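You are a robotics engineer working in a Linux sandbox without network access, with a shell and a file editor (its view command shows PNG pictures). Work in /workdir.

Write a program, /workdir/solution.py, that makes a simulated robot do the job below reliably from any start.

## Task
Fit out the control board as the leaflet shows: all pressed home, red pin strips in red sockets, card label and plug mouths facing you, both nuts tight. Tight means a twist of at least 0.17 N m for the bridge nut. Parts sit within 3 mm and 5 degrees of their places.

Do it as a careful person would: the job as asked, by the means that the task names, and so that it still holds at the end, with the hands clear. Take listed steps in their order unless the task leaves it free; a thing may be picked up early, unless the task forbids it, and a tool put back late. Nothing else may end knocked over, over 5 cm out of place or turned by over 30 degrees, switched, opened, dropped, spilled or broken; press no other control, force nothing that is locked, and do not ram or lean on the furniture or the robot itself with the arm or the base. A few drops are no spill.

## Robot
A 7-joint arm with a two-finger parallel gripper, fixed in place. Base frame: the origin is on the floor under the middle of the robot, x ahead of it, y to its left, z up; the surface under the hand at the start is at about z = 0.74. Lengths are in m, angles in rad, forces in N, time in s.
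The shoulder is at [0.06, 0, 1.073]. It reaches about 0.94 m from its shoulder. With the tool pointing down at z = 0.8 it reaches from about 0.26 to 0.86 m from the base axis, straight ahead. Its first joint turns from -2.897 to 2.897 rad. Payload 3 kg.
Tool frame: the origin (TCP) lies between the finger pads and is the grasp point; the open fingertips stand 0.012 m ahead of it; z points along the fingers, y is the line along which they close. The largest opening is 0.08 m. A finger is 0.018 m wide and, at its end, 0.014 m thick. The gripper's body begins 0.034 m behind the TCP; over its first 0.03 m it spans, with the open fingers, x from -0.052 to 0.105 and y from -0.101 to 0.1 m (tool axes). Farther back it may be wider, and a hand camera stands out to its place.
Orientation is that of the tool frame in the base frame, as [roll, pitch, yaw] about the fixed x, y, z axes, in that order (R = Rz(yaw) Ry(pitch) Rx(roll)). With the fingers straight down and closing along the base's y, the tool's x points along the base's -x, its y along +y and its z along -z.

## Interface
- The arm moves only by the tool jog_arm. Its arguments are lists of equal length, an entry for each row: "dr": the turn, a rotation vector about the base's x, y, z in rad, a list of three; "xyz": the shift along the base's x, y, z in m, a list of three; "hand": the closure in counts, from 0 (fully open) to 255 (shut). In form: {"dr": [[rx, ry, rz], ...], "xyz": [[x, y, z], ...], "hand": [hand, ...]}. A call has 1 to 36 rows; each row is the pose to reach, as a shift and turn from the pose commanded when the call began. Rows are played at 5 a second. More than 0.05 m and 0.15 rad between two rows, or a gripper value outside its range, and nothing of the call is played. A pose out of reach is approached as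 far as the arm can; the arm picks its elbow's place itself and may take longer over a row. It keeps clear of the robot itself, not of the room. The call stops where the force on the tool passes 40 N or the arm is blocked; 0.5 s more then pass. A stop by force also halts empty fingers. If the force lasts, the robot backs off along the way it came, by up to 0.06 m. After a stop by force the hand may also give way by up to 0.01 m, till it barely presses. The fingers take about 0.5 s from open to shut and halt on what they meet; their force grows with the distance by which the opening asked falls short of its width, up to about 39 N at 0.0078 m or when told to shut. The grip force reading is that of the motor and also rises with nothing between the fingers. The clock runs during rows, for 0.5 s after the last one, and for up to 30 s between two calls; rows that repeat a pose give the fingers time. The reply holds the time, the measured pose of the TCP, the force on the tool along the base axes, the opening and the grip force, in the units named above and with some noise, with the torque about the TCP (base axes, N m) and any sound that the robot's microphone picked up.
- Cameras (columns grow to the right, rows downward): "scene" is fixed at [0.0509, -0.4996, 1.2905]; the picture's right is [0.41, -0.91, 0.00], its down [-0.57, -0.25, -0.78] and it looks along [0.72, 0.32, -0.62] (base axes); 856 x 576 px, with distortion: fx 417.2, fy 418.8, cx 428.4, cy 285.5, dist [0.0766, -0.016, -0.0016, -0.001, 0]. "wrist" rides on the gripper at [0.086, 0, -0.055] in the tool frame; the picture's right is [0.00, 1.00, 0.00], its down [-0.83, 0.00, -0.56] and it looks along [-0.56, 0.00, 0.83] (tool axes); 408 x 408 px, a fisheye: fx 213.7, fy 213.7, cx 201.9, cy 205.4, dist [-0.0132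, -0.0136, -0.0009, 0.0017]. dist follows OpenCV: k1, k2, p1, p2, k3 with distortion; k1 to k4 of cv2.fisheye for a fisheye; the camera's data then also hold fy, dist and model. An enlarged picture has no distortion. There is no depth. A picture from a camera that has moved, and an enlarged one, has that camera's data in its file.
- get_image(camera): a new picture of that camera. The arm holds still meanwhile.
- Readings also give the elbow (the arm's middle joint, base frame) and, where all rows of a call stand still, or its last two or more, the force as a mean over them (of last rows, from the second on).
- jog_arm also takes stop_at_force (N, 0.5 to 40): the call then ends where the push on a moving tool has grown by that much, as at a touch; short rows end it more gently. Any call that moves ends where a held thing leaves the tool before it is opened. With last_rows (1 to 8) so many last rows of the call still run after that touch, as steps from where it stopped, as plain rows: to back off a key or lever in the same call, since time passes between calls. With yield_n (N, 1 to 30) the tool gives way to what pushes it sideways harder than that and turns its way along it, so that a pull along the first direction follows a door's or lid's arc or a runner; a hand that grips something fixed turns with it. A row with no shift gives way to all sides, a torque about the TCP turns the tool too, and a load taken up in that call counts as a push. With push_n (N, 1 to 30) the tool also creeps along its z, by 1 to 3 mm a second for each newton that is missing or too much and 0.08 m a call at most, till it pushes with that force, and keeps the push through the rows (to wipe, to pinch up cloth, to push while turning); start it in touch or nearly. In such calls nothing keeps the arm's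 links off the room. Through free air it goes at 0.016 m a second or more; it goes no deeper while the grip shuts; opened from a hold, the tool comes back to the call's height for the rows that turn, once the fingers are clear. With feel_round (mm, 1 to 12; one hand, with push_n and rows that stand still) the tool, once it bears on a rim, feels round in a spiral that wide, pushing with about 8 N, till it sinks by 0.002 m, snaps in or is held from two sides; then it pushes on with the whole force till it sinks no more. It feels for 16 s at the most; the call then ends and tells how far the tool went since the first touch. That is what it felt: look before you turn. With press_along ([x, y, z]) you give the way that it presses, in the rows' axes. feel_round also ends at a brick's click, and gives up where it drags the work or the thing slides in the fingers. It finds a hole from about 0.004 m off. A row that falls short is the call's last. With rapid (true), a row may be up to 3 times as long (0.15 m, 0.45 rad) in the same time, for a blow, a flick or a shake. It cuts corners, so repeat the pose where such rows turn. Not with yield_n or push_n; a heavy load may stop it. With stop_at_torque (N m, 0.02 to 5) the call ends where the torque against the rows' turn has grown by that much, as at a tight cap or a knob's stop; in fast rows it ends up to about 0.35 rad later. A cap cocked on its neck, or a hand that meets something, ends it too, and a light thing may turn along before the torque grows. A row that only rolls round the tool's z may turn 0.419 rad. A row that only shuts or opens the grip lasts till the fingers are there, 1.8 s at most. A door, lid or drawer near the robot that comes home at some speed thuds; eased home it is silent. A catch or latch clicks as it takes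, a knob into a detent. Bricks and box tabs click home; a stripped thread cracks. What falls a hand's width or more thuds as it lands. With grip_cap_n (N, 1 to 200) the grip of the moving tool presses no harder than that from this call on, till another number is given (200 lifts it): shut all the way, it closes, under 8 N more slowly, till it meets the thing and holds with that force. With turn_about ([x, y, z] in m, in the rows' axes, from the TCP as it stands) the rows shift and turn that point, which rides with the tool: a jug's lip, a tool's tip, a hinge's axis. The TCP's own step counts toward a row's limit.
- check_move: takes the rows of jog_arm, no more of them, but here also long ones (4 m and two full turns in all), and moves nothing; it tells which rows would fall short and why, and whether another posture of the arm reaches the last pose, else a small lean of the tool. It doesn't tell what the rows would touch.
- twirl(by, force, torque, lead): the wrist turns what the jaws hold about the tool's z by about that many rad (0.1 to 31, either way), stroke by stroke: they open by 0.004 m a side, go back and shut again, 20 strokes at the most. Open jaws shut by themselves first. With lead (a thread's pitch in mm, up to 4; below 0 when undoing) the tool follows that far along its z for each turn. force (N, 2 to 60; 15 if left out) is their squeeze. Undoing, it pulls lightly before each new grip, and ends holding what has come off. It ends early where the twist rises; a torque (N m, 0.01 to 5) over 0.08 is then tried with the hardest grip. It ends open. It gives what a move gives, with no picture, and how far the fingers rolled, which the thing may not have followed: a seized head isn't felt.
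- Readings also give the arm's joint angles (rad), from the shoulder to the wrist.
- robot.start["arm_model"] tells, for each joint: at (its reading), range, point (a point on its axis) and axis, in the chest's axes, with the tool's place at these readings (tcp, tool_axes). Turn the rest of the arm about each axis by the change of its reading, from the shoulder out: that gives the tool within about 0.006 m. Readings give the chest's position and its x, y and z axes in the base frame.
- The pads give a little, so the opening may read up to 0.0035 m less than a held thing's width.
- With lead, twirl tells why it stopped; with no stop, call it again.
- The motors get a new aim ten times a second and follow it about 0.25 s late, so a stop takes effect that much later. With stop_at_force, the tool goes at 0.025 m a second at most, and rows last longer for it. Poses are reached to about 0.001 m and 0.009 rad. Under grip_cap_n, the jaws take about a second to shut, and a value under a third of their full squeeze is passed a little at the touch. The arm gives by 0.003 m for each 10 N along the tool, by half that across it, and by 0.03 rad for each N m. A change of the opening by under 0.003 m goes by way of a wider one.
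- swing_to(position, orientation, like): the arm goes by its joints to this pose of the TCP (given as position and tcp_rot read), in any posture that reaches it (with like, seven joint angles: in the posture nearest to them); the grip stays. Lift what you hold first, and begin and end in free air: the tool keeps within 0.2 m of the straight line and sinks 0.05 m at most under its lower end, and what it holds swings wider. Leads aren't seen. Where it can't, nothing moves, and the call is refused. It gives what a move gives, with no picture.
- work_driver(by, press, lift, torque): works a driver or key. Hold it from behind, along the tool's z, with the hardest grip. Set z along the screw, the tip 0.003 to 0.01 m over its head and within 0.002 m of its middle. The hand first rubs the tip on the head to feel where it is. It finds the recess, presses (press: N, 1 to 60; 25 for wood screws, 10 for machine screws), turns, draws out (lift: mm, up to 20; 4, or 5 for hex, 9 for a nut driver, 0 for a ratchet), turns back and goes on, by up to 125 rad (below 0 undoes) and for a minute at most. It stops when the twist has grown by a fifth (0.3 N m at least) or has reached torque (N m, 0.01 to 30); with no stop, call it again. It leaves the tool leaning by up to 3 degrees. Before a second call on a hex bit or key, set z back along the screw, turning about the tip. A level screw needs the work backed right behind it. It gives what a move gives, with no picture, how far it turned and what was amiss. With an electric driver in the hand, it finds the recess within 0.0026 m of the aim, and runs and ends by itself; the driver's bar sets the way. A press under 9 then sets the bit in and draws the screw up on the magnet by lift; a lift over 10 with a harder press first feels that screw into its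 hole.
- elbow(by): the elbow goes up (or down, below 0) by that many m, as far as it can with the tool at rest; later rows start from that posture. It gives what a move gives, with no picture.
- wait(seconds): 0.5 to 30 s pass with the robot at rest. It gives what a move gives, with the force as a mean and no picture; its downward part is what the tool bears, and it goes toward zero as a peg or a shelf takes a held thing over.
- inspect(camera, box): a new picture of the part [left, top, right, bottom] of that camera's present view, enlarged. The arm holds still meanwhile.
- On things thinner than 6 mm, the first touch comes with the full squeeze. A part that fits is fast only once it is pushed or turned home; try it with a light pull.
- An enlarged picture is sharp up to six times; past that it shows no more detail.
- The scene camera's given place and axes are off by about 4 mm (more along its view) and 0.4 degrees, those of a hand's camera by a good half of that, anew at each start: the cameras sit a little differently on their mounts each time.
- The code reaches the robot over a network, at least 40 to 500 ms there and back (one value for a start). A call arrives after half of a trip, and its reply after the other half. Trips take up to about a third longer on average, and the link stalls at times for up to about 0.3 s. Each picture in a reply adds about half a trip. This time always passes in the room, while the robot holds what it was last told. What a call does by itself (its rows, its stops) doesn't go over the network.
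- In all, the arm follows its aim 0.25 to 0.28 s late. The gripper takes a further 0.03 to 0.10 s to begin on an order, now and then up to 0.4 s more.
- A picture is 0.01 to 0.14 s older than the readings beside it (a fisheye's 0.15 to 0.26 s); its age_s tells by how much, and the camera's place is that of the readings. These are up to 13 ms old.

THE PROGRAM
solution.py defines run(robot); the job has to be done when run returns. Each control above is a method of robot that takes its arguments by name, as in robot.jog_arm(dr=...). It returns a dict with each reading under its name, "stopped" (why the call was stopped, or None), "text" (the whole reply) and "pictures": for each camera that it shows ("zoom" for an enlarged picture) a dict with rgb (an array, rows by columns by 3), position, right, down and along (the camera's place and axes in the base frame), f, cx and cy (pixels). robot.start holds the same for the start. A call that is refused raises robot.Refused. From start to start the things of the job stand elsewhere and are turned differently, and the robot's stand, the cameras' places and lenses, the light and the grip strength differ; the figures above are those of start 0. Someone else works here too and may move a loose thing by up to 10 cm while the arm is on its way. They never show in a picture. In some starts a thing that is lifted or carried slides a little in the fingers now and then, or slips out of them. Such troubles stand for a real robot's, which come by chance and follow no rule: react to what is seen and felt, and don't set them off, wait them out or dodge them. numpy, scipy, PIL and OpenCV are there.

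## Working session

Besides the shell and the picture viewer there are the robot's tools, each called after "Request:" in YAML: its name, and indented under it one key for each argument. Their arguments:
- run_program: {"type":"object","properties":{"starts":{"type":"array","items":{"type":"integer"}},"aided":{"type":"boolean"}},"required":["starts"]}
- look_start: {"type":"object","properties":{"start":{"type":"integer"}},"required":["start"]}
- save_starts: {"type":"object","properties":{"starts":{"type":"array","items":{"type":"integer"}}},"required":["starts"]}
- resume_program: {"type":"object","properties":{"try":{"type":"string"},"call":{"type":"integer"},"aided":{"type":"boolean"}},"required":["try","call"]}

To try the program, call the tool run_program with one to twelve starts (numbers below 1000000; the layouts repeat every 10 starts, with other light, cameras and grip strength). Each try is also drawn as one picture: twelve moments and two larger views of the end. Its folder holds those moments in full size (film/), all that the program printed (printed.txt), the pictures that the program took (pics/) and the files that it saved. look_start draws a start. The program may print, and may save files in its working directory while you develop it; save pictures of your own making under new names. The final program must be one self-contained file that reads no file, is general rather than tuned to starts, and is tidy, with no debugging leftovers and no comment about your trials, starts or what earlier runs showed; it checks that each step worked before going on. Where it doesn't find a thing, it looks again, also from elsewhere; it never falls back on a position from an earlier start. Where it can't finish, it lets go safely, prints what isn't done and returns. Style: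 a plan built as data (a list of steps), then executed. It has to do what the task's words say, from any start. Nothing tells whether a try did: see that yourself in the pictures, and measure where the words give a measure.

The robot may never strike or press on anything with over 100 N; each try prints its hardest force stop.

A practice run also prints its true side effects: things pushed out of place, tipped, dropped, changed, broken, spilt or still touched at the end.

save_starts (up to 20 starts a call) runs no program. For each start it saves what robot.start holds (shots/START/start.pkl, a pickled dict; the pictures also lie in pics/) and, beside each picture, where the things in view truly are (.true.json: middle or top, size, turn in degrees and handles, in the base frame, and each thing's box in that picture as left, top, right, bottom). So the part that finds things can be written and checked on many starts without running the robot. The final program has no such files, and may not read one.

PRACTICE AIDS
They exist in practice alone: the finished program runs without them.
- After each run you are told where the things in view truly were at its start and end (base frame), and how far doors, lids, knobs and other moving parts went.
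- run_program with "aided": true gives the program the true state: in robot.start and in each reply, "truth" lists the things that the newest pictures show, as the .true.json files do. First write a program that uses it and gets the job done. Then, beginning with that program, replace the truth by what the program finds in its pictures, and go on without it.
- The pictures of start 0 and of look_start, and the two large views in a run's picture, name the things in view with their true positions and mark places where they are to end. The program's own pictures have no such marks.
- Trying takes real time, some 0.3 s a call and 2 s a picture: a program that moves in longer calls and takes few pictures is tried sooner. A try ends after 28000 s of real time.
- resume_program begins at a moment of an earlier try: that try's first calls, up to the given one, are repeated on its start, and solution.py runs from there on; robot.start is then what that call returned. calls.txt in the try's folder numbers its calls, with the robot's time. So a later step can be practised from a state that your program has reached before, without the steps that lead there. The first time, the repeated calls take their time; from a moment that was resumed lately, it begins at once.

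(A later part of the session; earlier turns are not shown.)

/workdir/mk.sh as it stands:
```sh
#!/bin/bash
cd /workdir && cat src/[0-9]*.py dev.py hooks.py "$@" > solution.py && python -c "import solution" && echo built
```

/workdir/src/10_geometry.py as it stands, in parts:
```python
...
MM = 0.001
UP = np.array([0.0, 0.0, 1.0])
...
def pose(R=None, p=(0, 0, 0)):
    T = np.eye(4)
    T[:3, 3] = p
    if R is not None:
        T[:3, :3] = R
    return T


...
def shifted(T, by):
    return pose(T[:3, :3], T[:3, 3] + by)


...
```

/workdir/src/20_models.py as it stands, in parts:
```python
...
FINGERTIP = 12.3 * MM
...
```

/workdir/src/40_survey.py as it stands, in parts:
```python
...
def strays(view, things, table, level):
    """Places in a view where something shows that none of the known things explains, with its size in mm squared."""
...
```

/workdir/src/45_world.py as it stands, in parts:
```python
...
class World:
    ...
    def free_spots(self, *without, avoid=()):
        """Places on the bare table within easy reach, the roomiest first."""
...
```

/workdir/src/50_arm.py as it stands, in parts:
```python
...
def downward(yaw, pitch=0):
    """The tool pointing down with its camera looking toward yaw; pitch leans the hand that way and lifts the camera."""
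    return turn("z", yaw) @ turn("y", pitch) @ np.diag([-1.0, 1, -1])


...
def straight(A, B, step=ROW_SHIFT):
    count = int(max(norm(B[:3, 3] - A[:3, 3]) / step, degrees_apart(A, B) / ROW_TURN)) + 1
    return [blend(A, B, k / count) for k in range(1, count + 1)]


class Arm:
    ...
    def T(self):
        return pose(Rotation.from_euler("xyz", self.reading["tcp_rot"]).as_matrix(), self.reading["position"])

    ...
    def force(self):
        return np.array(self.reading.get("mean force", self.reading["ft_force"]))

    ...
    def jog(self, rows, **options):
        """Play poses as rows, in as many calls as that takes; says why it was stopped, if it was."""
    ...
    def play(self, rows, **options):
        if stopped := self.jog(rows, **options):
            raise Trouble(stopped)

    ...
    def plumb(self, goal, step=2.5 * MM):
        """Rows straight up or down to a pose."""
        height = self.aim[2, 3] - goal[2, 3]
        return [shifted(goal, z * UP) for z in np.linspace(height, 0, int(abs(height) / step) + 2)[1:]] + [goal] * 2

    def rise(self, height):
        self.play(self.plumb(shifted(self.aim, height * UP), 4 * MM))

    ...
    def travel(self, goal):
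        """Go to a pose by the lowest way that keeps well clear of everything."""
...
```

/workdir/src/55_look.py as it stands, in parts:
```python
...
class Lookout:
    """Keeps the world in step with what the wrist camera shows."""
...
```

```bash
cd /workdir; cat src/55_look.py
```

```text
# ---------------------------------------------------------------- looking round

KIT = [BLUE_DRIVER] * 4 + [GOLD_DRIVER] * 2 + FUSES + [PLUG] * 3 + [STICK, CARD, RADIO, RELAY, NUT, NUT]
SURVEY_HEIGHT, TILE = 0.36, 0.23
CALIBRATION_STOPS = [  # the hand's yaw and pitch; the azimuth, slant and length of the line of sight
    (0, 0, 50, 36, 0.25), (0, 0, -50, 36, 0.25), (0, 25, 0, 15, 0.16), (0, 0, 0, 44, 0.19),
    (90, 0, 45, 32, 0.22), (160, 20, 160, 15, 0.25), (-90, 0, -45, 32, 0.22)]


@dataclass(eq=False)
class Place:
    """A point that is to be seen closely from several sides."""
    point: np.ndarray
    views: list = field(default_factory=list)
    wanted: int = 2
    radius: float = 32 * MM
    side: np.ndarray = None     # the side that further views are to show, if that matters

    def unread(self, kind, T):
        """Whether this is a card on edge whose label, which tells its top from its foot, shows in no view yet."""
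        facing = -T[:3, 1]
        return kind is CARD and abs(facing[2]) < 0.5 and all(unit(view.eye - self.point) @ facing < 0.25 for view in self.views)


def merged(points, reach=19 * MM):
    """One point for each huddle of points."""
    huddles = []
    for point in points:
        near = next((huddle for huddle in huddles if norm((np.mean(huddle, 0) - point)[:2]) < reach), None)
        if near is None:
            huddles.append([point])
        else:
            near.append(point)
    return [np.mean(huddle, 0) for huddle in huddles]


class Lookout:
    """Keeps the world in step with what the wrist camera shows."""

    def __init__(self, arm):
        self.arm, self.world, self.camera = arm, arm.world, arm.camera
        self.surveys, self.calibrated = 0, False

    def missing(self):
        kinds = KIT + [BRIDGE]
        for thing in self.world.loose + self.world.fitted:
            kinds.remove(thing.kind)
        return kinds

    def aimed(self, R, point, azimuth, slant, distance):
        """The tool's pose for a line of sight that falls on a point, slanting from the vertical toward an azimuth."""
        sight = np.sin(np.radians(slant)) * bearing(azimuth) - np.cos(np.radians(slant)) * UP
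        return pose(R, point - distance * sight - R @ self.camera.mount[:3, 3])

    def roomy(self, T):
        heights = self.world.heights()
        return heights.gap(apply(T, self.arm.outline()), heights.far) > 10 * MM and self.arm.chain.reaches(T, heights)

    def sweep(self):
        """Wide views and enlarged tiles of the whole table, each time from somewhat elsewhere."""
        offset = np.array([(0, 0), (0.07, 0.07), (0.03, -0.07)][self.surveys % 3])
        self.surveys += 1
        wide, tiles, side = [], [], np.sign(self.arm.T[1, 3] + 1e-9)
        for x, rows, way in ((0.40, (0.39, 0.62), side), (0.62, (0.85,), -side)):
            for y in way * TILE * np.array([2, 0, -2]):
                stop = offset + (x, 0.9 * y)
                stops = [pose(downward(0), (*(stop * min(0.745 / norm(stop), 1) * (1, share)), self.world.level + SURVEY_HEIGHT))
                         for share in (1, 0.9, 0.8, 0.7, 0.6)]
                self.arm.travel(next(filter(self.roomy, stops), stops[-1]))
                wide.append(self.arm.wide_view())
                tiles += [self.arm.close_view(np.array([row, y + k * TILE / 2, self.world.level]), 0.56 * TILE)
                          for row in rows for k in SIDES]
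        return wide, tiles

    def feel_level(self, tiles):
        """Learn the table's height by a light touch where it is bare."""
        arm, world = self.arm, self.world
        avoid = [point for view in tiles for point, _ in strays(view, world.things, world.table, world.level)]
        spot = next(world.free_spots(avoid=avoid), None)
        if spot is None:
            raise Trouble("no bare spot on the table")
        arm.asked = 0
        arm.travel(pose(downward(0), spot + (FINGERTIP + 12 * MM) * UP))
        if not arm.jog(arm.plumb(shifted(arm.aim, -25 * MM * UP), MM), stop_at_force=3):
            raise Trouble("the table isn't where it seems to be")
        arm.play(arm.plumb(shifted(arm.aim, -2 * MM * UP), 0.7 * MM))
        world.level = arm.T[2, 3] - FINGERTIP
        arm.rise(0.05)
        arm.asked = WIDEST

    def calibrate(self):
        """Learn the camera's mounting errors from views of the board from all round."""
        board, views = self.world.fixtures[BOARD], []
        board.T[2, 3] = self.world.level
        for yaw, pitch, azimuth, slant, distance in CALIBRATION_STOPS:
            stops = (self.aimed(downward(yaw, pitch), board.T[:3, 3], azimuth, slant, distance + more) for more in (0, 0.05, 0.1))
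            stop = next(filter(self.roomy, stops), None)
            if stop is not None:
                self.arm.travel(stop)
                views += [self.arm.close_view(apply(board.T, [0.055 * k, 0, 0.015]), 0.045) for k in SIDES]
        for spreads in (2 * ROUGH, 1.4 * ROUGH, ROUGH, FINE):
            board.T = fit_camera(self.camera, BOARD.shape, board.T, views, spreads)
        self.calibrated = board.exact = match(BOARD.shape, board.T, views).edges > 0.7
        if not board.exact:
            raise Trouble("the camera's views of the board don't agree")

    @staticmethod
    def has_moved(fixture, T, tiles):
        """Whether a fixture is rather at a new pose than at its old one."""
        shape = fixture.kind.shape
        if norm(apply(T, shape.corners) - apply(fixture.T, shape.corners)).max() < 2.5 * MM:
            return False
        return match(shape, T, tiles).score > match(shape, fit(shape, fixture.T, tiles, FINE[:3], ON_TABLE), tiles).score

    def refit_fixtures(self, wide, tiles):
        """Find the board, trays and leaflet, or follow them where they are still about in place."""
        world = self.world
        plan = colour_plan(wide + tiles, world.level + 10 * MM)
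        if not self.calibrated:
            world.table = table_outline(plan)
        for kind, seen in find_fixtures(plan, world.table, wide, tiles, world.level).items():
            known = world.fixtures.get(kind)
            if not seen and not known:
                raise Trouble(f"the {kind.name} isn't in sight")
            if seen and (not known or self.has_moved(known, seen.T, tiles)):
                world.place(kind, seen.T)
        world.place(LEAFLET_FOOT, foot_of(world.fixtures[LEAFLET], world.level).T)
        if not self.calibrated:
            self.feel_level(tiles)
            self.calibrate()
            for view in wide + tiles:
                view.correct()
        elif not world.fixtures[BOARD].exact:
            world.place(BOARD, fit(BOARD.shape, world.fixtures[BOARD].T, tiles, ROUGH, ON_TABLE))
            self.examine(world.fixtures[BOARD])
        for kind in (DRIVER_TRAY, FITTINGS_TRAY, LEAFLET):
            T = world.fixtures[kind].T
            T = shifted(T, (world.level + 7 * MM * (kind is LEAFLET) - T[2, 3]) * UP)
            world.place(kind, fit(kind.shape, T, tiles, ROUGH, ON_TABLE), exact=True)

    def survey(self, hints=()):
        """Look over the whole table, closely at the hinted points, and bring the list of loose things up to date."""
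        world = self.world
        self.arm.asked = WIDEST
        wide, tiles = self.sweep()
        if not world.fixtures:
            self.camera.cast = colour_cast(tiles)
        self.refit_fixtures(wide, tiles)
        world.loose = [thing for thing in world.loose if self.still_there(thing, tiles)]
        if BRIDGE in self.missing():
            found = find_bridge(tiles, world.things, world.level)
            if found:
                world.loose.append(Thing(BRIDGE, found.T))
        tried = []
        while set(self.missing()) - {BRIDGE}:
            points = [point for view in tiles for point, _ in strays(view, world.things, world.table, world.level)]
            points = [np.r_[point[:2], world.floor(point) + 9 * MM] for point in points]
            points = [apply(T, kind.shape.middle - depth * UP) for kind in (CARD, STICK) if kind in self.missing()
                      for T, depth in world.holders(kind)] + [*hints, *points]
            points = merged([point for point in points if all(norm((point - other)[:2]) > 10 * MM for other in tried)])
            if not points:
                break
            tried += points
            places = [Place(point) for point in points]
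            self.take_stock(places)
            tiles += [view for place in places for view in place.views]
        for tray_thing in (world.fixtures[DRIVER_TRAY], world.fixtures[FITTINGS_TRAY]):
            tray_thing.T = fit(tray_thing.kind.shape, tray_thing.T, tiles, FINE[:3], ON_TABLE)

    def still_there(self, thing, tiles):
        showing = [view for view in tiles if view.inside(thing.middle)]
        matches = [match(thing.kind.shape, thing.T, [view], self.world.screens(thing.middle, thing)) for view in showing]
        return any(m.edges > 0.3 and m.colour > 0.5 for m in matches)

    def serves(self, T, place, heights):
        """Whether the camera would see a place well from there, and from a new side."""
        eye = T @ self.camera.mount
        sight = place.point - eye[:3, 3]
        if not (0.15 < norm(sight) < 0.3 and 20 < degrees_between(sight, -UP) < 50):
            return False
        if degrees_between(sight, eye[:3, 2]) > 38 or (sight @ T[:3, 2]) < -sight @ T[:3, 0]:
            return False
        if any(degrees_between(sight, place.point - view.eye) < 36 for view in place.views):
            return False
        if place.side is not None and unit(sight) @ place.side > -0.3:
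            return False
        return heights.gap(place.point - np.outer(np.arange(12, 150, 3) * MM, unit(sight))) > 4 * MM

    def vantage(self, place, places, heights):
        """A pose from which to see a place and as many of the others as may be, and the places that it serves."""
        here = self.arm.T
        for pitch, distance in ((0, 0.215), (-20, 0.24), (-35, 0.28), (20, 0.26)):
            stops = []
            for yaw in (yaw_of(here), 0, 60, -60, 120, -120, 180):
                for aside, slant in itertools.product((-60, -35, 0, 35, 60), (28, 40, 48)):
                    T = self.aimed(downward(yaw, pitch), place.point, yaw + aside, slant, distance)
                    if self.serves(T, place, heights):
                        served = [other for other in places if self.serves(T, other, heights)]
                        effort = 3 * norm((T - here)[:3, 3]) + degrees_apart(T, here) / 45 + abs(wrapped(yaw)) / 200
                        stops.append((effort - len(served) + abs(slant - 42) / 20, T, served))
            for _, T, served in sorted(stops, key=lambda stop: stop[0]):
                if self.roomy(T):
                    return T, served
        return None, []

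    def look_at(self, places, *without):
        """Give each place its close views, sharing the stops."""
        heights = self.world.heights(*without)
        while places := [place for place in places if len(place.views) < place.wanted]:
            first = min(places, key=lambda place: norm(place.point - self.arm.T[:3, 3]))
            stop, served = self.vantage(first, places, heights)
            if stop is None:
                first.wanted = len(first.views)
                continue
            self.arm.travel(stop)
            for place in served:
                place.views.append(self.arm.close_view(place.point, place.radius))

    def examine(self, thing):
        """Fix the pose of the bridge or the board by close views of both its ends."""
        shape = thing.kind.shape
        places = [Place(apply(thing.T, [0.075 * side, 0, 0.012]), radius=0.05) for side in SIDES]
        self.look_at(places, thing)
        views = [view for place in places for view in place.views]
        screens = [screen for place in places for screen in self.world.screens(place.point, thing)]
        give = ON_TABLE if thing.kind is BOARD else FREE
        T = polished(shape, fit(shape, thing.T, views, 1.5 * ROUGH, give, screens=screens), views, screens, give)
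        if match(shape, T, views, screens).edges < 0.68:
            if thing in self.world.loose:
                self.world.loose.remove(thing)
            raise Trouble(f"the {thing.kind.name} isn't where it was")
        if thing.kind is BOARD:
            self.world.place(BOARD, T, exact=True)
        else:
            thing.T, thing.exact, thing.views = T, True, views

    def sits_right(self, thing, doubted=False):
        """Whether a thing that was just let go shows in its place; in doubt, the first view is followed by two more."""
        shape, screens = thing.kind.shape, self.world.screens(thing.middle, thing)
        place = Place(thing.middle, radius=min(shape.radius + 12 * MM, 0.06))
        if norm(self.arm.T[:3, 3] - place.point) < 0.08:
            place.views.append(self.arm.close_view(place.point, place.radius))
        for place.wanted, give in ((1, SEATED), (3, FREE))[doubted:]:
            self.look_at([place], thing)
            loose, tight = (match(shape, fit(shape, thing.T, place.views, np.r_[ROUGH[3:], FINE], play, screens=screens),
                                  place.views, screens) for play in (give, SQUARE))
            best = tight if tight.edges > 0.8 and tight.score > 0.95 * loose.score else loose
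            if best.fair and degrees_apart(best.T, thing.T) < 3 and norm(apply(best.T, shape.middle) - thing.middle) < 2 * MM:
                return True
        return False

    def take_stock(self, places):
        """Look closely at places and add what lies there to the loose things; doubtful ones get more views."""
        world, found = self.world, []
        for last in (False, False, True):
            self.look_at(places)
            doubtful = []
            for place in places:
                if len(place.views) < 2 or any(norm(thing.middle - place.point) < 12 * MM for _, thing in found):
                    continue
                matches = world.identify(set(self.missing()) - {BRIDGE}, place.point, place.views)
                if not matches or not matches[0][1].fair:
                    continue
                kind, best = matches[0]
                place.side = -best.T[:3, 1] if place.unread(kind, best.T) else None
                if best.good and (last or place.side is None) or last and best.edges > 0.6 and best.lead > 10:
                    found.append((best, Thing(kind, world.rested(kind, best.T), True, place.views)))
                else:
                    place.point, place.wanted = apply(best.T, kind.shape.middle), len(place.views) + 1
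                    doubtful.append(place)
            places = doubtful
        for _, thing in sorted(found, key=lambda item: -item[0].score / item[0].views):
            if thing.kind in self.missing() and not any(overlap(thing, other) for other in world.loose + world.fitted):
                world.loose.append(thing)
```

```bash
cd /workdir; cat t_touch.py; cat t_a.py; cat src/50_arm.py; grep -n "FINGERTIP" src/*.py
```

```text
_survey = Lookout.survey
def survey(self):
    first = not self.calibrated
    _survey(self)
    if first:
        arm, W = self.arm, self.world; arm.asked = 0
        B, F, D = (W.fixtures[k].T for k in (BOARD, FITTINGS_TRAY, DRIVER_TRAY))
        for name, T, p in (('chip', B, (30, -2, 14.5)), ('drv', B, (-15, 40, 21.75)), ('fuse', B, (-56, -4, 22)), ('plug', B, (-56, -46, 22)), ('usb', B, (94, -46, 20.5)), ('card', B, (88, -2, 24.9)), ('radio', B, (55, -42, 21.6)), ('relay', B, (16, -44, 22.1)),
                           ('holder', D, (0, 10, 12.5)), ('floor', D, (0, -70, 4)), ('table', pose(p=next(W.free_spots())), (0, 0, 0))):
            P = apply(T, np.array(p) * MM); G = pose(downward(wrapped(yaw_of(B) + 90, 180)), P + FINGERTIP * UP)
            if hand_gap(G, W.heights(), finger_points(0)) < -1.5 * MM: log('skip', name); continue
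            arm.travel(shifted(G, 10 * MM * UP)); arm.line(shifted(G, 2 * MM * UP), 3 * MM); arm.push(3, 10)
            log('TOUCH', name, '%.2f' % (1000 * (arm.T[2, 3] - FINGERTIP - 0.3 * MM - P[2])), 'level %.4f' % W.level); arm.rise(.02)
Lookout.survey = survey
PLAN[:] = [PLAN[k] for k in (0, 1, 4, 6, 7, 9, 12, 13, 14, 15)]
DEV['limit'] = 3700; DEV['step_limit'] = 900


# ---------------------------------------------------------------- the arm's reach and bulk

WIDEST = 0.08
FINGER_POINTS = np.vstack([shell(PAD, 2.5 * MM)] + [shell(solid, 4 * MM) for solid in FINGER[1:]])
BODY_POINTS = np.vstack([shell(solid, 8 * MM) for solid in HAND] + [shell(WRIST, 16 * MM)])
BALL = sphere(60)


def downward(yaw, pitch=0):
    """The tool pointing down with its camera looking toward yaw; pitch leans the hand that way and lifts the camera."""
    return turn("z", yaw) @ turn("y", pitch) @ np.diag([-1.0, 1, -1])


def yaw_of(T):
    return heading(T[:3, 1]) - 90


def finger_points(least, most=0):
    """Points on the fingers as they move between two openings."""
    openings = np.linspace(least, most, int((most - least) / 0.028) + 2) if most > least else [least]
    return np.vstack([(FINGER_POINTS + [0, opening / 2, 0]) * [1, side, 1] for opening in openings for side in SIDES])


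def hand_gap(T, heights, fingers):
    """How far the hand could sink before it touches something."""
    return min(heights.gap(apply(T, fingers), heights.near), heights.gap(apply(T, BODY_POINTS), heights.wide))


class Chain:
    """The arm's joints."""

    def __init__(self, start):
        model, chest = start["arm_model"], pose(np.array(start["chest axes"]).T, start["chest position"])
        self.zero, (self.lo, self.hi) = np.array(model["at"]), np.array(model["range"]).T + [[0.1], [-0.1]]
        self.lo[3] = 0.65   # keeps the elbow from locking
        self.points, self.axes = apply(chest, model["point"]), unit(np.array(model["axis"]) @ chest[:3, :3].T)
        self.tool = chest @ pose(Rotation.from_matrix(np.array(model["tool_axes"]).T).as_matrix(), model["tcp"])
        self.wrist = apply(inverse(self.tool), self.points[5])
        self.stretch = norm(self.forward(np.r_[self.zero[:3], self.lo[3:]])[1][5] - self.points[1])

    def spare(self, goal):
        """How much of the arm's stretch a pose leaves unused."""
        shoulder = apply(inverse(goal), self.points[1])
        return self.stretch - np.hypot(norm(shoulder[:2]) - norm(self.wrist[:2]), shoulder[2] - self.wrist[2])

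    def forward(self, q):
        """The tool's pose, and each joint's point and axis."""
        R, shift, (points, axes) = np.eye(3), np.zeros(3), np.empty((2, 7, 3))
        for k in range(7):
            points[k], axes[k] = R @ self.points[k] + shift, R @ self.axes[k]
            R = R @ rotmat(self.axes[k] * (q[k] - self.zero[k]))
            shift = points[k] - R @ self.points[k]
        return pose(R, shift) @ self.tool, points, axes

    def solve(self, goal, q):
        """Joint angles near q for a pose, with the elbow as upright as may be, and the error that is left."""
        weight = np.array([1, 1, 1, 0.25, 0.25, 0.25])
        for k in range(40):
            T, points, axes = self.forward(q)
            error = np.r_[goal[:3, 3] - T[:3, 3], rotvec(goal[:3, :3] @ T[:3, :3].T)] * weight
            J = np.c_[np.cross(axes, T[:3, 3] - points), axes].T * weight[:, None]
            pull, free = -q * [0, 0, 0.7, 0, 0.05, 0, 0] * (k < 20), np.ones(7)
            for _ in range(3):
                part = J * free
                step = pull * free + part.T @ np.linalg.solve(part @ part.T + 1e-4 * np.eye(6), error - part @ pull)
                stuck = ((q <= self.lo) & (step < 0)) | ((q >= self.hi) & (step > 0))
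                if not stuck.any():
                    break
                free[stuck] = 0
            q = np.clip(q + step * min(1, 0.4 / (np.abs(step).max() + 1e-9)), self.lo, self.hi)
            if np.abs(step).max() < 2e-3:
                break
        return q, norm(error)

    def posture(self, goal, margin=0.0):
        """Easy joint angles for a pose, or None; the margin keeps the wrist's roll and the elbow's swivel off their limits."""
        azimuth = np.radians(heading(goal[:3, 3] - self.points[0]))
        middle = (self.lo[6] + self.hi[6]) / 2
        roll = middle + wrapped(azimuth - np.radians(yaw_of(goal)) - middle, 2 * np.pi)
        side = np.sign(middle - roll)
        wrists = [(0, 0.8, roll)] + [(1.2 * side, 0.8, 2 * middle - roll - 0.6 * side)] * bool(abs(roll - middle) > 2.2)
        solved = (self.solve(goal, np.clip([azimuth, 0.4, 0, 2, *wrist], self.lo, self.hi)) for wrist in wrists)
        easy = [q for q, error in solved
                if error < MM and abs(q[2]) < 0.65 - margin and self.lo[6] + margin <= q[6] <= self.hi[6] - margin]
        return max(easy, key=lambda q: q[5] > 0, default=None)

    def bulk(self, q):
        """Points on the forearm and the wrist."""
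        _, points, axes = self.forward(q)
        middles = [*np.linspace(points[3], points[4], 6), *(points[5] + 0.065 * side * axes[5] for side in SIDES)]
        return (np.array(middles)[:, None] + 0.06 * BALL).reshape(-1, 3)

    def reaches(self, goal, heights):
        q = self.posture(goal, margin=0.14)
        return q is not None and heights.gap(self.bulk(q), heights.wide) > 0


# ---------------------------------------------------------------- driving the arm

ROW_SHIFT, ROW_TURN, SWING_HEIGHT = 0.04, 7, 0.16
LIGHT, FIRM = 4, 18                                     # pushes, in N
SOFT_SQUEEZE, NUT_SQUEEZE, FULL_SQUEEZE = 6, 30, 200    # N


def straight(A, B, step=ROW_SHIFT):
    count = int(max(norm(B[:3, 3] - A[:3, 3]) / step, degrees_apart(A, B) / ROW_TURN)) + 1
    return [blend(A, B, k / count) for k in range(1, count + 1)]


class Arm:
    """Drives the arm. The tool lands a little beside its aim, anew each time, so the aim is kept track of apart."""

    def __init__(self, robot, world):
        self.robot, self.world, self.reading = robot, world, robot.start
        self.chain, self.camera = Chain(robot.start), Camera(robot.start["pictures"]["wrist"], self.T)
        self.aim, self.landings = self.T, 0     # the commanded pose, and the number of readings that it rests on
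        self.asked = self.opening               # the opening that the hand is told to keep
        self.load = None                        # the thing in the hand, with its pose in the tool's frame
        self.sounds = ""

    @property
    def T(self):
        return pose(Rotation.from_euler("xyz", self.reading["tcp_rot"]).as_matrix(), self.reading["position"])

    @property
    def q(self):
        return np.array(self.reading["joint angles"])

    @property
    def opening(self):
        return self.reading["opening"]

    @property
    def force(self):
        return np.array(self.reading.get("mean force", self.reading["ft_force"]))

    def heed(self, reply, aim=None):
        """Take in the reply to a move, with the aim that it left if that is known; says why it was stopped, if it was."""
        self.reading, self.sounds = reply, self.sounds + str(reply.get("heard", ""))
        self.aim, self.landings = (self.T, 0) if aim is None or reply["stopped"] else (aim, self.landings)
        return reply["stopped"]

    def jog(self, rows, **options):
        """Play poses as rows, in as many calls as that takes; says why it was stopped, if it was."""
        plain, start = "push_n" not in options, self.aim
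        calm = len(rows) > 1 and np.allclose(rows[-1], rows[-2])
        while rows:
            aim = self.aim
            count = next((k for k, row in enumerate(rows) if k == 36 or degrees_apart(row, aim) > 140), len(rows))
            if degrees_apart(rows[0], aim) > 8.5 or norm(rows[0][:3, 3] - aim[:3, 3]) > 0.049:
                return "the arm fell short"
            try:
                reply = self.robot.jog_arm(
                    xyz=[(row[:3, 3] - aim[:3, 3]).tolist() for row in rows[:count]],
                    dr=[rotvec(row[:3, :3] @ aim[:3, :3].T).tolist() for row in rows[:count]],
                    hand=[int(round(255 * np.clip(1 - self.asked / WIDEST, 0, 1)))] * count, **options)
            except self.robot.Refused as refusal:
                return f"refused: {refusal}"
            if stopped := self.heed(reply, rows[count - 1] if plain else None):
                return stopped
            if norm((self.T - self.aim)[:3, 3]) > 6 * MM + 0.4 * MM * norm(self.force) or degrees_apart(self.T, self.aim) > 3:
                self.heed(dict(reply, heard=""))
                return "the arm fell short"
            rows = rows[count:]
        if plain and calm and norm((self.aim - start)[:3, 3]) > MM and norm(self.force) < 2:
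            self.landings += 1
            self.aim = blend(self.aim, self.T, max(1 / self.landings, 0.25))
        return None

    def play(self, rows, **options):
        if stopped := self.jog(rows, **options):
            raise Trouble(stopped)

    def rest(self, rows, **options):
        self.play([self.aim] * rows, **options)

    def plumb(self, goal, step=2.5 * MM):
        """Rows straight up or down to a pose."""
        height = self.aim[2, 3] - goal[2, 3]
        return [shifted(goal, z * UP) for z in np.linspace(height, 0, int(abs(height) / step) + 2)[1:]] + [goal] * 2

    def rise(self, height):
        self.play(self.plumb(shifted(self.aim, height * UP), 4 * MM))

    def shut(self, squeeze):
        """Shut the hand; a jolt as the pads meet the thing does no harm if it leaves no force."""
        self.asked, rows = 0, 3 if squeeze == FULL_SQUEEZE else 15
        if self.jog([self.aim] * rows, grip_cap_n=squeeze):
            self.rest(rows)
            if norm(self.force) > LIGHT:
                raise Trouble("the fingers jam")

    def let_go(self, opening):
        """Open the hand, staying put till fingers that stick have come free."""
        self.asked, self.load = min(opening, WIDEST), None
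        for _ in range(20):
            self.jog([self.aim] * 3, grip_cap_n=FULL_SQUEEZE)
            if self.opening > self.asked - 3 * MM:
                return
        raise Trouble("the fingers don't open")

    def stand_off(self, ground, most=np.inf):
        """Aim anew till the tool rests above the height at which the fingers touch, as they jolt if they scrape."""
        for attempt in range(8):
            low = self.T[2, 3] < ground + 0.3 * MM
            if not low and self.T[2, 3] < most + attempt * 0.25 * MM:
                return
            self.rise(0.9 * MM if low else -0.9 * MM)

    def push(self, force, rows, **options):
        """Bear straight down with a force."""
        self.rest(rows, push_n=force, press_along=[0, 0, -1], **options)

    def swing(self, goal, q):
        angles = Rotation.from_matrix(goal[:3, :3]).as_euler("xyz")
        try:
            reply = self.robot.swing_to(position=goal[:3, 3].tolist(), orientation=angles.tolist(), like=q.tolist())
        except self.robot.Refused:
            return
        if stopped := self.heed(reply):
            raise Trouble(stopped)
        self.play(straight(self.aim, shifted(goal, 2 * MM * UP)) + [shifted(goal, 2 * MM * UP)] * 2)

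    def outline(self):
        """Points on the hand and on what it holds."""
        points = [finger_points(self.opening, self.asked)[::5], BODY_POINTS]
        if self.load:
            points.append(apply(self.load.T, self.load.kind.shape.cloud[::3]))
        return np.vstack(points)

    def ways(self, goal):
        """Ways to a pose, the lowest first: rows up and across, the joint angles there, and rows in and down."""
        start, base, level = self.aim, self.chain.points[0], self.world.level
        short = norm((goal - start)[:2, 3]) < 0.2 and degrees_apart(start, goal) < 20 and abs(self.q[2]) < 0.4
        for height, radius in itertools.product((0.05, 0.09, 0.13)[:3 * short] + (0.17, 0.22, 0.29, 0.36), (1, 0.6, 0.45)):
            z = max(level + height, min(start[2, 3], goal[2, 3]))
            ups = [shifted(T, max(z - T[2, 3], 0) * UP) for T in (start, goal)]
            outs = [(T[:3, 3] - base) * [1, 1, 0] for T in ups]
            a, b = [shifted(T, -unit(out) * max(norm(out) - radius, 0)) for T, out in zip(ups, outs)]
            if not short and self.world.heights().gap(apply(b, BODY_POINTS), self.world.heights().far) < 0.09:
                continue
            qa, qb = self.chain.solve(a, self.q)[0], self.chain.posture(b)
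            if qb is None:
                continue
            turns = [self.chain.forward(qa + share * (qb - qa))[0] for share in np.linspace(0, 1, 9)]
            count = int(max(norm((b - a)[:3, 3]) / ROW_SHIFT, 8 * max(map(degrees_apart, turns, turns[1:])) / ROW_TURN)) + 1
            across = [pose(self.chain.forward(qa + k / count * (qb - qa))[0][:3, :3], a[:3, 3] + k / count * (b - a)[:3, 3])
                      for k in range(1, count)]
            out = straight(start, ups[0]) + [ups[0]] + straight(ups[0], a) + across + [b]
            yield out, qb, straight(b, ups[1]) + [ups[1]] + straight(ups[1], goal, ROW_SHIFT / 2), out[len(straight(start, ups[0])):] + straight(b, ups[1])

    def travel(self, goal):
        """Go to a pose by the lowest way that keeps well clear of everything."""
        heights, points = self.world.heights(), self.outline()
        way = next((way for grown in (heights.far, heights.wide) for way in self.ways(goal)
                    if all(heights.gap(apply(T, points), grown) > 5 * MM for T in way[3])), None)
        if way is None:
            raise Trouble("no clear way for the arm")
        out, q, down, _ = way
        stopped = self.jog(out)
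        if stopped and "short" not in stopped:
            raise Trouble(stopped)
        if np.abs(self.q - q).max() > 0.35 and out[-1][2, 3] > self.world.level + SWING_HEIGHT:
            sweep = [self.chain.forward(self.q + share * (q - self.q))[0] for share in np.linspace(0, 1, 12)]
            if all(heights.gap(apply(T, points), heights.far) > 0.035 for T in sweep):
                self.swing(out[-1], q)
        if norm((self.T - out[-1])[:3, 3]) > 0.015 or degrees_apart(self.T, out[-1]) > 3:
            raise Trouble("the arm fell short")
        self.play([row for row in down if norm((row - out[-1])[:3, 3]) > MM] + [goal] * 2)

    def wide_view(self):
        picture = self.robot.get_image(camera="wrist")["pictures"]["wrist"]
        return View(self.camera.undistorted(picture), self.camera, self.opening)

    def close_view(self, point, radius=32 * MM):
        reply = self.robot.inspect(camera="wrist", box=self.camera.box(self.T, point, radius))
        return View(reply["pictures"]["zoom"], self.camera, self.opening)
src/20_models.py:181:FINGERTIP = 12.3 * MM
src/55_look.py:85:        arm.travel(pose(downward(0), spot + (FINGERTIP + 12 * MM) * UP))
src/55_look.py:89:        world.level = arm.T[2, 3] - FINGERTIP
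src/60_plan.py:68:        depths = np.arange(extent[:, 2].min() + 3 * MM, extent[:, 2].max() + 6 * MM, MM) - FINGERTIP
src/60_plan.py:355:        over = np.r_[thing.middle[:2], cloud[:, 2].max() + FINGERTIP]
src/70_hands.py:230:        top = apply(thing.T, [0, 0, thing.kind.shape.corners[:, 2].max()]) + FINGERTIP * UP
```

```bash
cd /workdir; cat src/45_world.py; cat dev.py hooks.py
```

```text
# ---------------------------------------------------------------- what stands where

MAP_CORNER, MAP_SIZE, TALL = np.array([0.1, -0.85]), (1050, 1700), 3.0


class Heights:
    """A map, by the mm, of how high things rise; walls and shelves beyond the table count as tall."""

    def __init__(self, table, level, things):
        self.map = np.full(MAP_SIZE, TALL, np.float32)
        self.map[:int((table[:, 0].min() + 0.1 - MAP_CORNER[0]) / MM)] = level
        middle = table.mean(0)
        cv2.fillConvexPoly(self.map, self.cells(table + 0.02 * unit(middle - table))[:, ::-1], level)
        slabs = [slab for thing in things for slab in self.slabs(thing)]
        for top, corners in sorted(slabs, key=lambda slab: slab[0]):
            cv2.fillConvexPoly(self.map, cv2.convexHull(self.cells(corners, 16)[:, ::-1]), float(top), shift=4)

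    @staticmethod
    def slabs(thing):
        """A thing's solids, sliced so that each slice has a nearly level top."""
        doubt = 0 if thing.exact else 2 * MM
        for solid in thing.kind.solids:
            corners, size = solid.corners, solid.hi - solid.lo
            rise = np.abs(thing.T[2, :3])
            axis = np.argmax(np.where(rise < 0.98, size * rise, 0))
            cuts = np.linspace(solid.lo[axis], solid.hi[axis], int(size[axis] * rise[axis] * (rise[axis] < 0.98) / (3 * MM)) + 2)
            for a, b in zip(cuts, cuts[1:]):
                piece = corners.copy()
                piece[:, axis] = np.clip(piece[:, axis], a, b)
                piece = apply(thing.T, piece)
                yield piece[:, 2].max() + doubt, piece + doubt * unit(piece - piece.mean(0))

    @staticmethod
    def cells(points, fine=1):
        return np.round((points[..., :2] - MAP_CORNER) * (fine / MM)).astype(np.int32)

    def at(self, points, grown=None):
        i, j = np.moveaxis(self.cells(points), -1, 0)
        return (self.map if grown is None else grown)[np.clip(i, 0, MAP_SIZE[0] - 1), np.clip(j, 0, MAP_SIZE[1] - 1)]

    def grown(self, mm):
        return cv2.dilate(self.map, np.ones((2 * mm + 1,) * 2, np.uint8))

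    @cached_property
    def near(self):
        return self.grown(1)

    @cached_property
    def wide(self):
        return self.grown(4) + 1.5 * MM

    @cached_property
    def far(self):
        return self.grown(16) + 12 * MM

    def gap(self, points, grown=None):
        """How far the points could all sink before one touches."""
        return (points[..., 2] - self.at(points, grown)).min(-1)


class World:
    def __init__(self):
        self.table, self.level = rectangle(200, 1100, -750, 750)[:, :2], 0.74
        self.fixtures, self.loose, self.fitted = {}, [], []
        self.snags = []     # points where something was found caught in its tray
        self.maps = {}

    @property
    def things(self):
        return [*self.fixtures.values(), *self.fitted, *self.loose]

    def place(self, kind, T, exact=False):
        """Note where a fixture stands; what has been fitted goes with the board."""
        if kind is BOARD:
            for thing in self.fitted:
                thing.T = T @ inverse(self.fixtures[BOARD].T) @ thing.T
        self.fixtures[kind] = Thing(kind, T, exact)

    def heights(self, *without):
        things = [thing for thing in self.things if thing not in without]
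        key = b"".join(thing.T.tobytes() + bytes(int(thing.exact)) for thing in things)
        if key not in self.maps:
            self.maps = dict(list(self.maps.items())[-1:] + [(key, Heights(self.table, self.level, things))])
        return self.maps[key]

    def screens(self, point, *without):
        """The solids of other things that stand near enough to a point to hide some of it."""
        screens = []
        for thing in self.things:
            lo, hi = thing.kind.shape.core
            local = apply(inverse(thing.T), point)
            near = norm(np.maximum(np.maximum(lo - local, local - hi), 0)) < (0.3 if thing.kind is LEAFLET else 0.06)
            if near.any() and thing not in without:
                screens.append((thing.T, lo[near], hi[near]))
        return screens

    def floor(self, point):
        """The height of the table, tray or board under a point."""
        for thing in self.fixtures.values():
            base, local = thing.kind.solids[0], apply(inverse(thing.T), point)
            if thing.kind is not LEAFLET and (local > base.lo)[:2].all() and (local < base.hi)[:2].all():
                return thing.T[2, 3] + base.hi[2]
        return self.level

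    def rested(self, kind, T):
        """A pose made to lie truly flat, if it nearly does so on an even floor; in a holder, a thing may lean."""
        if kind.holders and T[2, 2] > 0.7:
            return T
        middle, heights = apply(T, kind.shape.middle), self.heights(*self.loose)
        flat = resting(kind, settled(kind, T), np.r_[middle[:2], self.floor(middle)])
        alone = heights.gap(apply(flat, kind.shape.cloud), heights.near) > -0.5 * MM
        near = norm(apply(flat, kind.shape.middle) - middle) < 2 * MM and degrees_apart(flat, T) < (20 if alone else 5)
        return flat if near else T

    def caught(self, thing):
        """How often a thing has been found caught where it is."""
        return sum(norm((thing.middle - snag)[:2]) < 25 * MM for snag in self.snags)

    def holders(self, kind):
        """Poses of a kind with its tips at the mouths of its holders, and how deep each holder is."""
        return [(self.fixtures[owner].T @ pose(p=np.array([x, y, top]) * MM), min(top - TRAY_FLOOR, kind.tongue) * MM)
                for owner, (x, y, _, _, top) in kind.holders]

    def perches(self):
        """The tops of the plugs' holders, where a flat thing lies with its edges free."""
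        return [apply(self.fixtures[FITTINGS_TRAY].T, np.array([x, y, top]) * MM) for x, y, _, _, top in PLUG_HOLDERS]

    def identify(self, kinds, point, views, *without):
        """Each plausible kind's best match near a point, the best first."""
        patches, screens = [Patch(view, point) for view in views], self.screens(point, *without)
        floor, heights = self.floor(point), self.heights(*self.loose)
        hued = [kind for kind in kinds if kind not in COLOURLESS
                and max(patch.area(kind.solids[0].colour) for patch in patches) > 12]
        matches = []
        for group in (hued, [kind for kind in kinds if kind in COLOURLESS]):
            rated = [(kind, guesses(kind, patches, floor, 3)) for kind in group]
            for kind, found in rated:
                held = [shifted(T, -depth * UP) for T, depth in self.holders(kind)]
                starts = [T for T in held if norm(apply(T, kind.shape.middle) - point) < 20 * MM]
                starts += [T for T, score in found if score > 0.55 * max(score for _, found in rated for _, score in found)]
                if starts:
                    matches.append((kind, best_match(kind, starts, views, screens,
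                                                     lambda T: len(views) * likelihood(kind, T, heights, floor))))
            if any(m.good and m.colour > 0.7 for _, m in matches):
                break
        return sorted(matches, key=lambda found: -found[1].score * found[1].edges)

    def free_spots(self, *without, avoid=()):
        """Places on the bare table within easy reach, the roomiest first."""
        heights, step = self.heights(*without), 10
        free = (heights.wide[::step, ::step] < self.level + 2 * MM).astype(np.uint8)
        for point in avoid:
            cv2.circle(free, (heights.cells(point)[::-1] // step).tolist(), 3, 0, -1)
        cells = np.stack(np.meshgrid(*map(np.arange, free.shape), indexing="ij"), -1) * step * MM + MAP_CORNER
        room = np.minimum(cv2.distanceTransform(free, cv2.DIST_L2, 5) * step * MM, 0.13)
        worth = room - 0.25 * np.abs(norm(cells) - 0.5) - 0.05 * np.abs(cells[..., 1])
        worth[(inset_in(self.table, cells) < 0.08) | (room < 0.04) | (norm(cells) > 0.72)] = -1
        while worth.max() > -1:
            spot = cells.reshape(-1, 2)[worth.argmax()]
            worth[norm(cells - spot) < 0.12] = -1
            yield np.r_[spot, self.level]


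def settled(kind, R):
    """The nearest attitude in which a kind lies still on a table."""
    downs = kind.downs @ R[:3, :3].T
    return least_turn(downs[downs[:, 2].argmin()], -UP) @ R[:3, :3]


def resting(kind, R, spot):
    middle = R @ kind.shape.middle
    return pose(R, spot - [middle[0], middle[1], (kind.shape.corners @ R[2]).min()])


def likelihood(kind, T, heights, floor):
    """A bonus for standing upright, less what speaks against a pose that floats or is sunk in the ground."""
    points = apply(T, kind.shape.corners)
    floating = heights.gap(apply(T, kind.shape.cloud), heights.near) - 2 * MM
    sunk = floor - points[:, 2].min() - 2 * MM
    return 12 * (T[2, 2] > 0.999) - 15 * np.clip(max(floating, sunk) / MM, 0, 4)


def overlap(a, b):
    """Whether two things would take up much the same room."""
    for one, other in ((a, b), (b, a)):
        inner = 0.6 * one.kind.shape.skin + 0.4 * one.kind.shape.middle
        local, (lo, hi) = apply(inverse(other.T) @ one.T, inner)[:, None], other.kind.shape.core
        if ((local > lo) & (local < hi)).all(2).any(1).mean() > 0.15:
            return True
    return False


# ================================================================ development aids (never in the final file)
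import pickle, time, traceback
LOG, NAMED = [], {}
for _k in KIT + [BRIDGE, BOARD, DRIVER_TRAY, FITTINGS_TRAY, LEAFLET, LEAFLET_FOOT]: NAMED[_k.name] = _k
DEV = dict(arm=None, n=0, file=None)
def log(*a):
    if DEV['file'] is None: DEV['file'] = open('log.txt', 'w')
    arm = DEV['arm']
    print('%6.1f %5.1f p%d' % (arm.reading['clock'] if arm else 0, time.process_time(), DEV['n']), *a, file=DEV['file'], flush=True)
def fmt(T):
    if T is None: return 'None'
    e = Rotation.from_matrix(T[:3, :3]).as_euler('xyz', degrees=True)
    return '(%.1f %.1f %.1f|%.1f %.1f %.1f)' % (*(T[:3, 3] * 1000 - [0, 0, 740]), *e)
def fmtm(m): return 's%.0f e%.2f c%.2f l%.0f d%.0f' % (m.score, m.edges, m.colour, m.length, m.lead)
def after(cls, name):
    def deco(f):
        old = getattr(cls, name)
        def new(self, *a, **k):
            try: r = old(self, *a, **k)
            except Trouble as t:
                log('TROUBLE in', name, str(t)[:150]); raise
            f(self, r, *a, **k); return r
        setattr(cls, name, new)
    return deco
@after(Arm, '__init__')
def _(self, r, *a): DEV['arm'] = self
@after(View, '__init__')
def _(self, r, picture, camera, opening):
    if DEV['arm'] is None or DEV.get('offline'): return
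    DEV['n'] += 1; self.n = DEV['n']
    d = {k: v for k, v in picture.items() if k != 'rgb'}; d['opening'] = opening; d['truth'] = DEV.get('truth')
    d['png'] = cv2.imencode('.png', np.ascontiguousarray(picture['rgb']))[1]
    with open('views.pkl' if DEV['n'] <= 150 else 'views%d.pkl' % ((DEV['n'] - 1) // 150), 'ab') as f: pickle.dump(d, f)
def snapshot(world, tag):
    arm = DEV['arm']; c = arm.camera
    def T(t): return (t.kind.name, t.T, t.exact, [v.n for v in t.views])
    d = dict(tag=tag, clock=arm.reading['clock'], table=world.table, level=world.level, fixtures=[T(t) for t in world.fixtures.values()],
             loose=[T(t) for t in world.loose], fitted=[T(t) for t in world.fitted], camera=dict(vars(c)), reading={k: v for k, v in arm.reading.items() if k not in ('pictures',)},
             start={k: v for k, v in arm.robot.start.items() if k != 'pictures'})
    with open('worlds.pkl', 'ab') as f: pickle.dump(d, f)
@after(World, 'identify')
def _(self, r, kinds, point, views, *a, **k):
    log('identify', np.round(point * 1000 - [0, 0, 740]), [v.n for v in views], *['%s %s %s;' % (kd.name, fmtm(m), fmt(m.T) if i == 0 else '') for i, (kd, m) in enumerate(r[:2])])
@after(Lookout, 'calibrate')
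def _(self, r): log('calibrated', np.round(self.camera.error * 1000, 1), fmt(self.world.fixtures[BOARD].T))
@after(Lookout, 'sweep')
def _(self, r): log('swept', r[0][0].n)
@after(Lookout, 'survey')
def _(self, r, *a): log('surveyed; missing', [k.name for k in self.missing()]); snapshot(self.world, 'survey')
@after(Arm, 'swing')
def _(self, r, goal, q): log('swing', np.round(self.q - q, 2))
@after(Arm, 'travel')
def _(self, r, goal):
    q = self.chain.posture(goal); e = norm((self.T - goal)[:3, 3])
    if q is None or np.abs(self.q - q).max() > 0.4 or e > 2 * MM: log('travel', fmt(goal), 'err %.1f' % (e * 1000), None if q is None else np.round(self.q - q, 2))
def rel(T):
    B = DEV['arm'].world.fixtures[BOARD].T; L = inverse(B) @ T
    return '[%.1f %.1f %.1f|%.1f %.1f %.1f]' % (*(L[:3, 3] * 1000), *Rotation.from_matrix(L[:3, :3]).as_euler('xyz', degrees=True))
def showmove(m):
    if m is None: return 'NONE'
    W0 = m.start @ m.pinch.G; W1 = m.goal @ m.pinch.G; p = lambda W: np.degrees(np.arcsin(W[2, 0]))
    return '%s %s %s -> %s [%s y%.0f p%.0f>y%.0f p%.0f a%.0f w%.1f o%.1f c%.1f]' % (m.way, m.thing.kind.name, fmt(m.thing.T), np.round(m.goal[:2, 3] * 1000), 'xyz'[np.abs(m.pinch.G[:3, 1]).argmax()], wrapped(yaw_of(W0)), p(W0), wrapped(yaw_of(W1)), p(W1), m.pinch.area, m.pinch.width * 1000, m.opening * 1000, m.cost)
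@after(Planner, 'next_move')
def _(self, r, things, seat):
    log('MOVE', showmove(r))
    if not DEV.get('offline'): snapshot(self.world, 'move')
_match = match
def match(*a, **k):
    DEV['m'] = _match(*a, **k); DEV['ms'] = DEV.get('ms', [])[-8:] + [DEV['m']]; return DEV['m']
def wrap(cls, name, note):
    old = getattr(cls, name)
    def new(self, *a, **k):
        pre = dict(load=DEV['arm'].load and DEV['arm'].load.T.copy(), T=DEV['arm'].T)
        try: r = old(self, *a, **k)
        except Trouble as t:
            log('TROUBLE in', name, str(t)[:150], fmtm(DEV['m']) if 'm' in DEV else ''); raise
        note(self, r, pre, *a, **k); return r
    setattr(cls, name, new)
wrap(Lookout, 'examine', lambda s, r, pre, t: log('examined', t.kind.name, fmtm(DEV['m']), fmt(t.T)))
class Spy:
    def __init__(s, robot): s.r = robot
    def __getattr__(s, n):
        f = getattr(s.r, n)
        if n in ('start', 'Refused'): return f
        def g(**k):
            r = f(**k); DEV['truth'] = r.get('truth')
            d = {a: b for a, b in r.items() if a not in ('pictures', 'text', 'chest axes', 'chest position')}
            d['call'] = (n, {a: (len(b), b[-1]) if a in ('xyz', 'dr', 'hand') else b for a, b in k.items()})
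            if 'feel_round' in k or n == 'twirl' or r.get('stopped') or r.get('heard'): d['text'] = r['text']
            with open('calls.pkl', 'ab') as h: pickle.dump(d, h)
            if n == 'twirl': log(' twirl', k, 'z %.1f' % (r['position'][2] * 1000 - 740), r.get('fingers rolled'), r.get('strokes'), r['moment'], 'q7 %.2f' % r['joint angles'][6], r.get('heard') or '', str(r['stopped'])[:90])
            elif (r.get('stopped') or r.get('heard')) and not (DEV.get('quiet') and 'as much as was asked' in str(r.get('stopped'))): log('   !', n, r.get('heard') or '', str(r.get('stopped') or '')[:130], r['ft_force'])
            if r.get('clock', 0) > DEV.get('limit', 1e9): raise SystemExit('time limit')
            return r
        return g
_run = run
def run(robot):
    try: _run(Spy(robot))
    except BaseException: traceback.print_exc(); log(traceback.format_exc())
    snapshot(DEV['arm'].world, 'end'); import resource; print(resource.getrusage(0).ru_maxrss // 1024, 'MB', round(DEV['arm'].reading['clock']), 's', round(time.process_time()), 'cpu', DEV['n'], 'pics')
import os
TRUE_NAME = {'blue driver': 'blue stepper', 'gold driver': 'gold stepper', 'nut': 'nut', 'plug': 'plug', 'relay': 'relay', 'radio module': 'radio', 'memory card': 'card', 'memory stick': 'stick', 'fan bridge': 'fan bridge', 'board': 'control board'}
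def truly(thing):
    """the true thing nearest to an estimated one: offset of its middle (mm, in the thing's axes), yaw and tilt"""
    ts = [t for t in DEV.get('truth') or () if 'centre' in t and max(t['size']) < 2.2 * thing.kind.shape.radius + 0.004]
    if not ts: return 'no truth'
    c = apply(thing.T, thing.kind.shape.corners); mid = (c.min(0) + c.max(0)) / 2
    t = min(ts, key=lambda t: norm(np.array(t['centre']) - mid))
    return 'TRUE %s d%s dyaw %.0f tilt %s/%.0f z%s' % (t['name'][:14], np.round((np.array(t['centre']) - mid) @ (thing.T[:3, :3] if thing.tilt < 30 else np.eye(3)) * 1000, 1), wrapped(t['yaw'] - heading(thing.T[:3, 0])), t['tilt'], thing.tilt, np.round(np.array(t['foot_top_z']) * 1000 - 740))
wrap(Handler, 'come_over', lambda s, r, pre, m: log(' over', fmtm(DEV['m']), np.round(r * 1000, 2), truly(m.thing)))
wrap(Handler, 'take', lambda s, r, pre, m: log(' took %.1f' % (s.arm.opening * 1000), np.round((s.arm.load.T @ m.pinch.G)[:3, 3] * 1000, 2)))
wrap(Handler, 'weight', lambda s, r, pre, *a: a and log(' weight %.2f' % r))
def _load(s, r, pre, view):
    if degrees_between(s.carried().middle - view.eye, -UP) < 30: return log(' load unseen', truly(s.carried()))
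    m = DEV['ms'][-5]; c = s.arm.load.kind.shape.middle; was = Thing(s.arm.load.kind, s.arm.T @ pre['load'])
    log(' load', fmtm(m), np.round((apply(m.T, c) - was.middle) @ was.T[:3, :3] * 1000, 2), [round(x.score) for x in DEV['ms'][-5:]], ('ADOPTED %.1f' % ((s.carried().T - was.T)[2, 3] * 1000)) * (not np.allclose(pre['load'], s.arm.load.T)), truly(was))
wrap(Arm, 'stand_off', lambda s, r, pre, ground, *a: log('  off %.1f -> %.1f' % ((pre['T'][2, 3] - ground) * 1000, (s.T[2, 3] - ground) * 1000), np.round(s.force, 1)))
wrap(Handler, 'comes_alone', lambda s, r, pre, e: r or log(' CAUGHT'))
wrap(Handler, 'check_load', _load)
wrap(Handler, 'check_fixture', lambda s, r, pre, f, view: log(' fixture', fmtm(DEV['m']), np.round((inverse(f.T) @ DEV['m'].T)[:2, 3] * 1000, 2)))
def _push(s, r, pre, force, rows, **o):
    log('  push', force, ' '.join('%s%s' % (k[0], v) for k, v in o.items()), (rel(s.T @ s.load.T) if s.load else rel(s.T)) if BOARD in s.world.fixtures else '', 'd', np.round((s.T - pre['T'])[:3, 3] * 1000, 1), np.round(s.force, 1), s.reading.get('heard') or '')
wrap(Arm, 'push', _push)
for _n in ('slip_in', 'set_down', 'slide', 'leave', 'lower_round', 'grip', 'clear_hand', 'set_aside', 'put_back', 'lower', 'press_home', 'release', 'descend', 'tighten'): wrap(Handler, _n, lambda *a, **k: None)
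wrap(Handler, 'press_top', lambda s, r, pre, t: log(' top', r))
wrap(Handler, 'is_fast', lambda s, r, pre: log(' fast?', r))
def preload(job, folder):
    """take the first survey from an earlier run on the same start"""
    def pickles(f):
        out = []
        with open(f, 'rb') as h:
            while True:
                try: out.append(pickle.load(h))
                except EOFError: return out
    w = next(w for w in pickles(folder + '/worlds.pkl') if w['tag'] in ('survey', 'end')); raw = pickles(folder + '/views.pkl'); cache = {}
    vars(job.arm.camera).update(w['camera']); W = job.world; W.table, W.level = w['table'], w['level']
    def view(n):
        if n not in cache: d = dict(raw[n - 1]); d['rgb'] = cv2.imdecode(d['png'], 1); cache[n] = View(d, job.arm.camera, d['opening'])
        return cache[n]
    mk = lambda t: Thing(NAMED[t[0]], t[1], t[2], [view(n) for n in t[3]])
    W.fixtures = {NAMED[t[0]]: mk(t) for t in w['fixtures']}; W.loose = [mk(t) for t in w['loose']]
    for t in W.loose:
        if t.kind is not BRIDGE: t.T = W.rested(t.kind, t.T)
    job.lookout.calibrated, job.lookout.surveys, job.stale = True, 1, False
wrap(Lookout, 'sits_right', lambda s, r, pre, t, *a: log('FITTED', t.kind.name, r, fmtm(DEV['ms'][-2]), rel(DEV['ms'][-2].T), 'tight', fmtm(DEV['m']), truly(t)))
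START = int(os.getcwd().split('start')[-1].split('/')[0]) if 'start' in os.getcwd() else 0
_advance = Job.advance
class Skip(Exception): pass
def advance(self, step):
    if DEV.get('step') is not step: DEV['step'], DEV['t0'] = step, self.arm.reading['clock']; log('=== STEP', PLAN.index(step), step.kind.name)
    if self.arm.reading['clock'] - DEV['t0'] > DEV.get('step_limit', 1e9): log('SKIPPED'); print('SKIPPED', step.kind.name); return True
    try: return _advance(self, step)
    except Trouble as t: log('STEP TROUBLE', str(t)[:150]); raise
    except Exception: log('BUG', traceback.format_exc()); raise
Job.advance = advance
_top = Handler.press_top
def press_top(self, t):
    DEV['quiet'] = True
    try: return _top(self, t)
    finally: DEV['quiet'] = False
Handler.press_top = press_top
```

```bash
cd /workdir; sed -n 165,188p src/20_models.py; cat > t_feel.py <<'EOF'
def feel_level(self, tiles):
    arm, world = self.arm, self.world
    avoid = [point for view in tiles for point, _ in strays(view, world.things, world.table, world.level)]
    spot = next(world.free_spots(avoid=avoid), None)
    spot[2] = 0.74
    for name, pitch, asked in (('tilt-shut', 20, 0), ('flat-ajar', 0, 0.01), ('tilt-ajar', 20, 0.01)):
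        arm.asked = asked
        drop = FINGERTIP * np.cos(np.radians(pitch)) + 9 * MM * np.sin(np.radians(pitch))
        out = []
        for k in range(10):
            goal = pose(downward(0, pitch), spot + (drop + (12 + 0.37 * k) * MM) * UP)
            arm.travel(goal) if k == 0 else arm.play(straight(arm.aim, goal) + [goal] * 2)
            s = arm.jog(arm.plumb(shifted(arm.aim, -25 * MM * UP), MM), stop_at_force=3)
            f0 = arm.force[2]
            arm.play(arm.plumb(shifted(arm.aim, -2 * MM * UP), 0.7 * MM))
            out.append('%.2f/%.0f/%.0f%s' % ((arm.T[2, 3] - drop - 0.74) * 1000, f0, arm.force[2], ' SPIKE' * ('40 N' in str(s))))
        arm.rise(0.03)
        print(name, *out)
    raise SystemExit
Lookout.feel_level = feel_level
EOF
./mk.sh t_feel.py
```

```text
    @property
    def middle(self):
        return apply(self.T, self.kind.shape.middle)

    @property
    def tilt(self):
        return degrees_between(self.T[:3, 2], UP)


# The hand in the tool's frame, in mm.

def span(x, y, z):
    return Solid("any", np.array([min(x), min(y), min(z)]) * MM, np.array([max(x), max(y), max(z)]) * MM)


FINGERTIP = 12.3 * MM
PAD = span((-9, 9), (0, 14.5), (-6, 12.3))
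FINGER = [PAD, span((-10.5, 10.5), (8, 21), (-14, -4)), span((-10.5, 10.5), (8, 28), (-34, -12))]
PALM = span((-21, 21), (-102, 102), (-100, -34))
HAND = [PALM, span((-53, -20), (-16, 16), (-95, -47)), span((70, 104), (-15, 15), (-90, -56.5)),
        span((20, 75), (-8, 8), (-100, -62))]
HEEL = np.array([-53, 0, -47]) * MM
WRIST = span((-52, 52), (-90, 52), (-260, -100))
built
```

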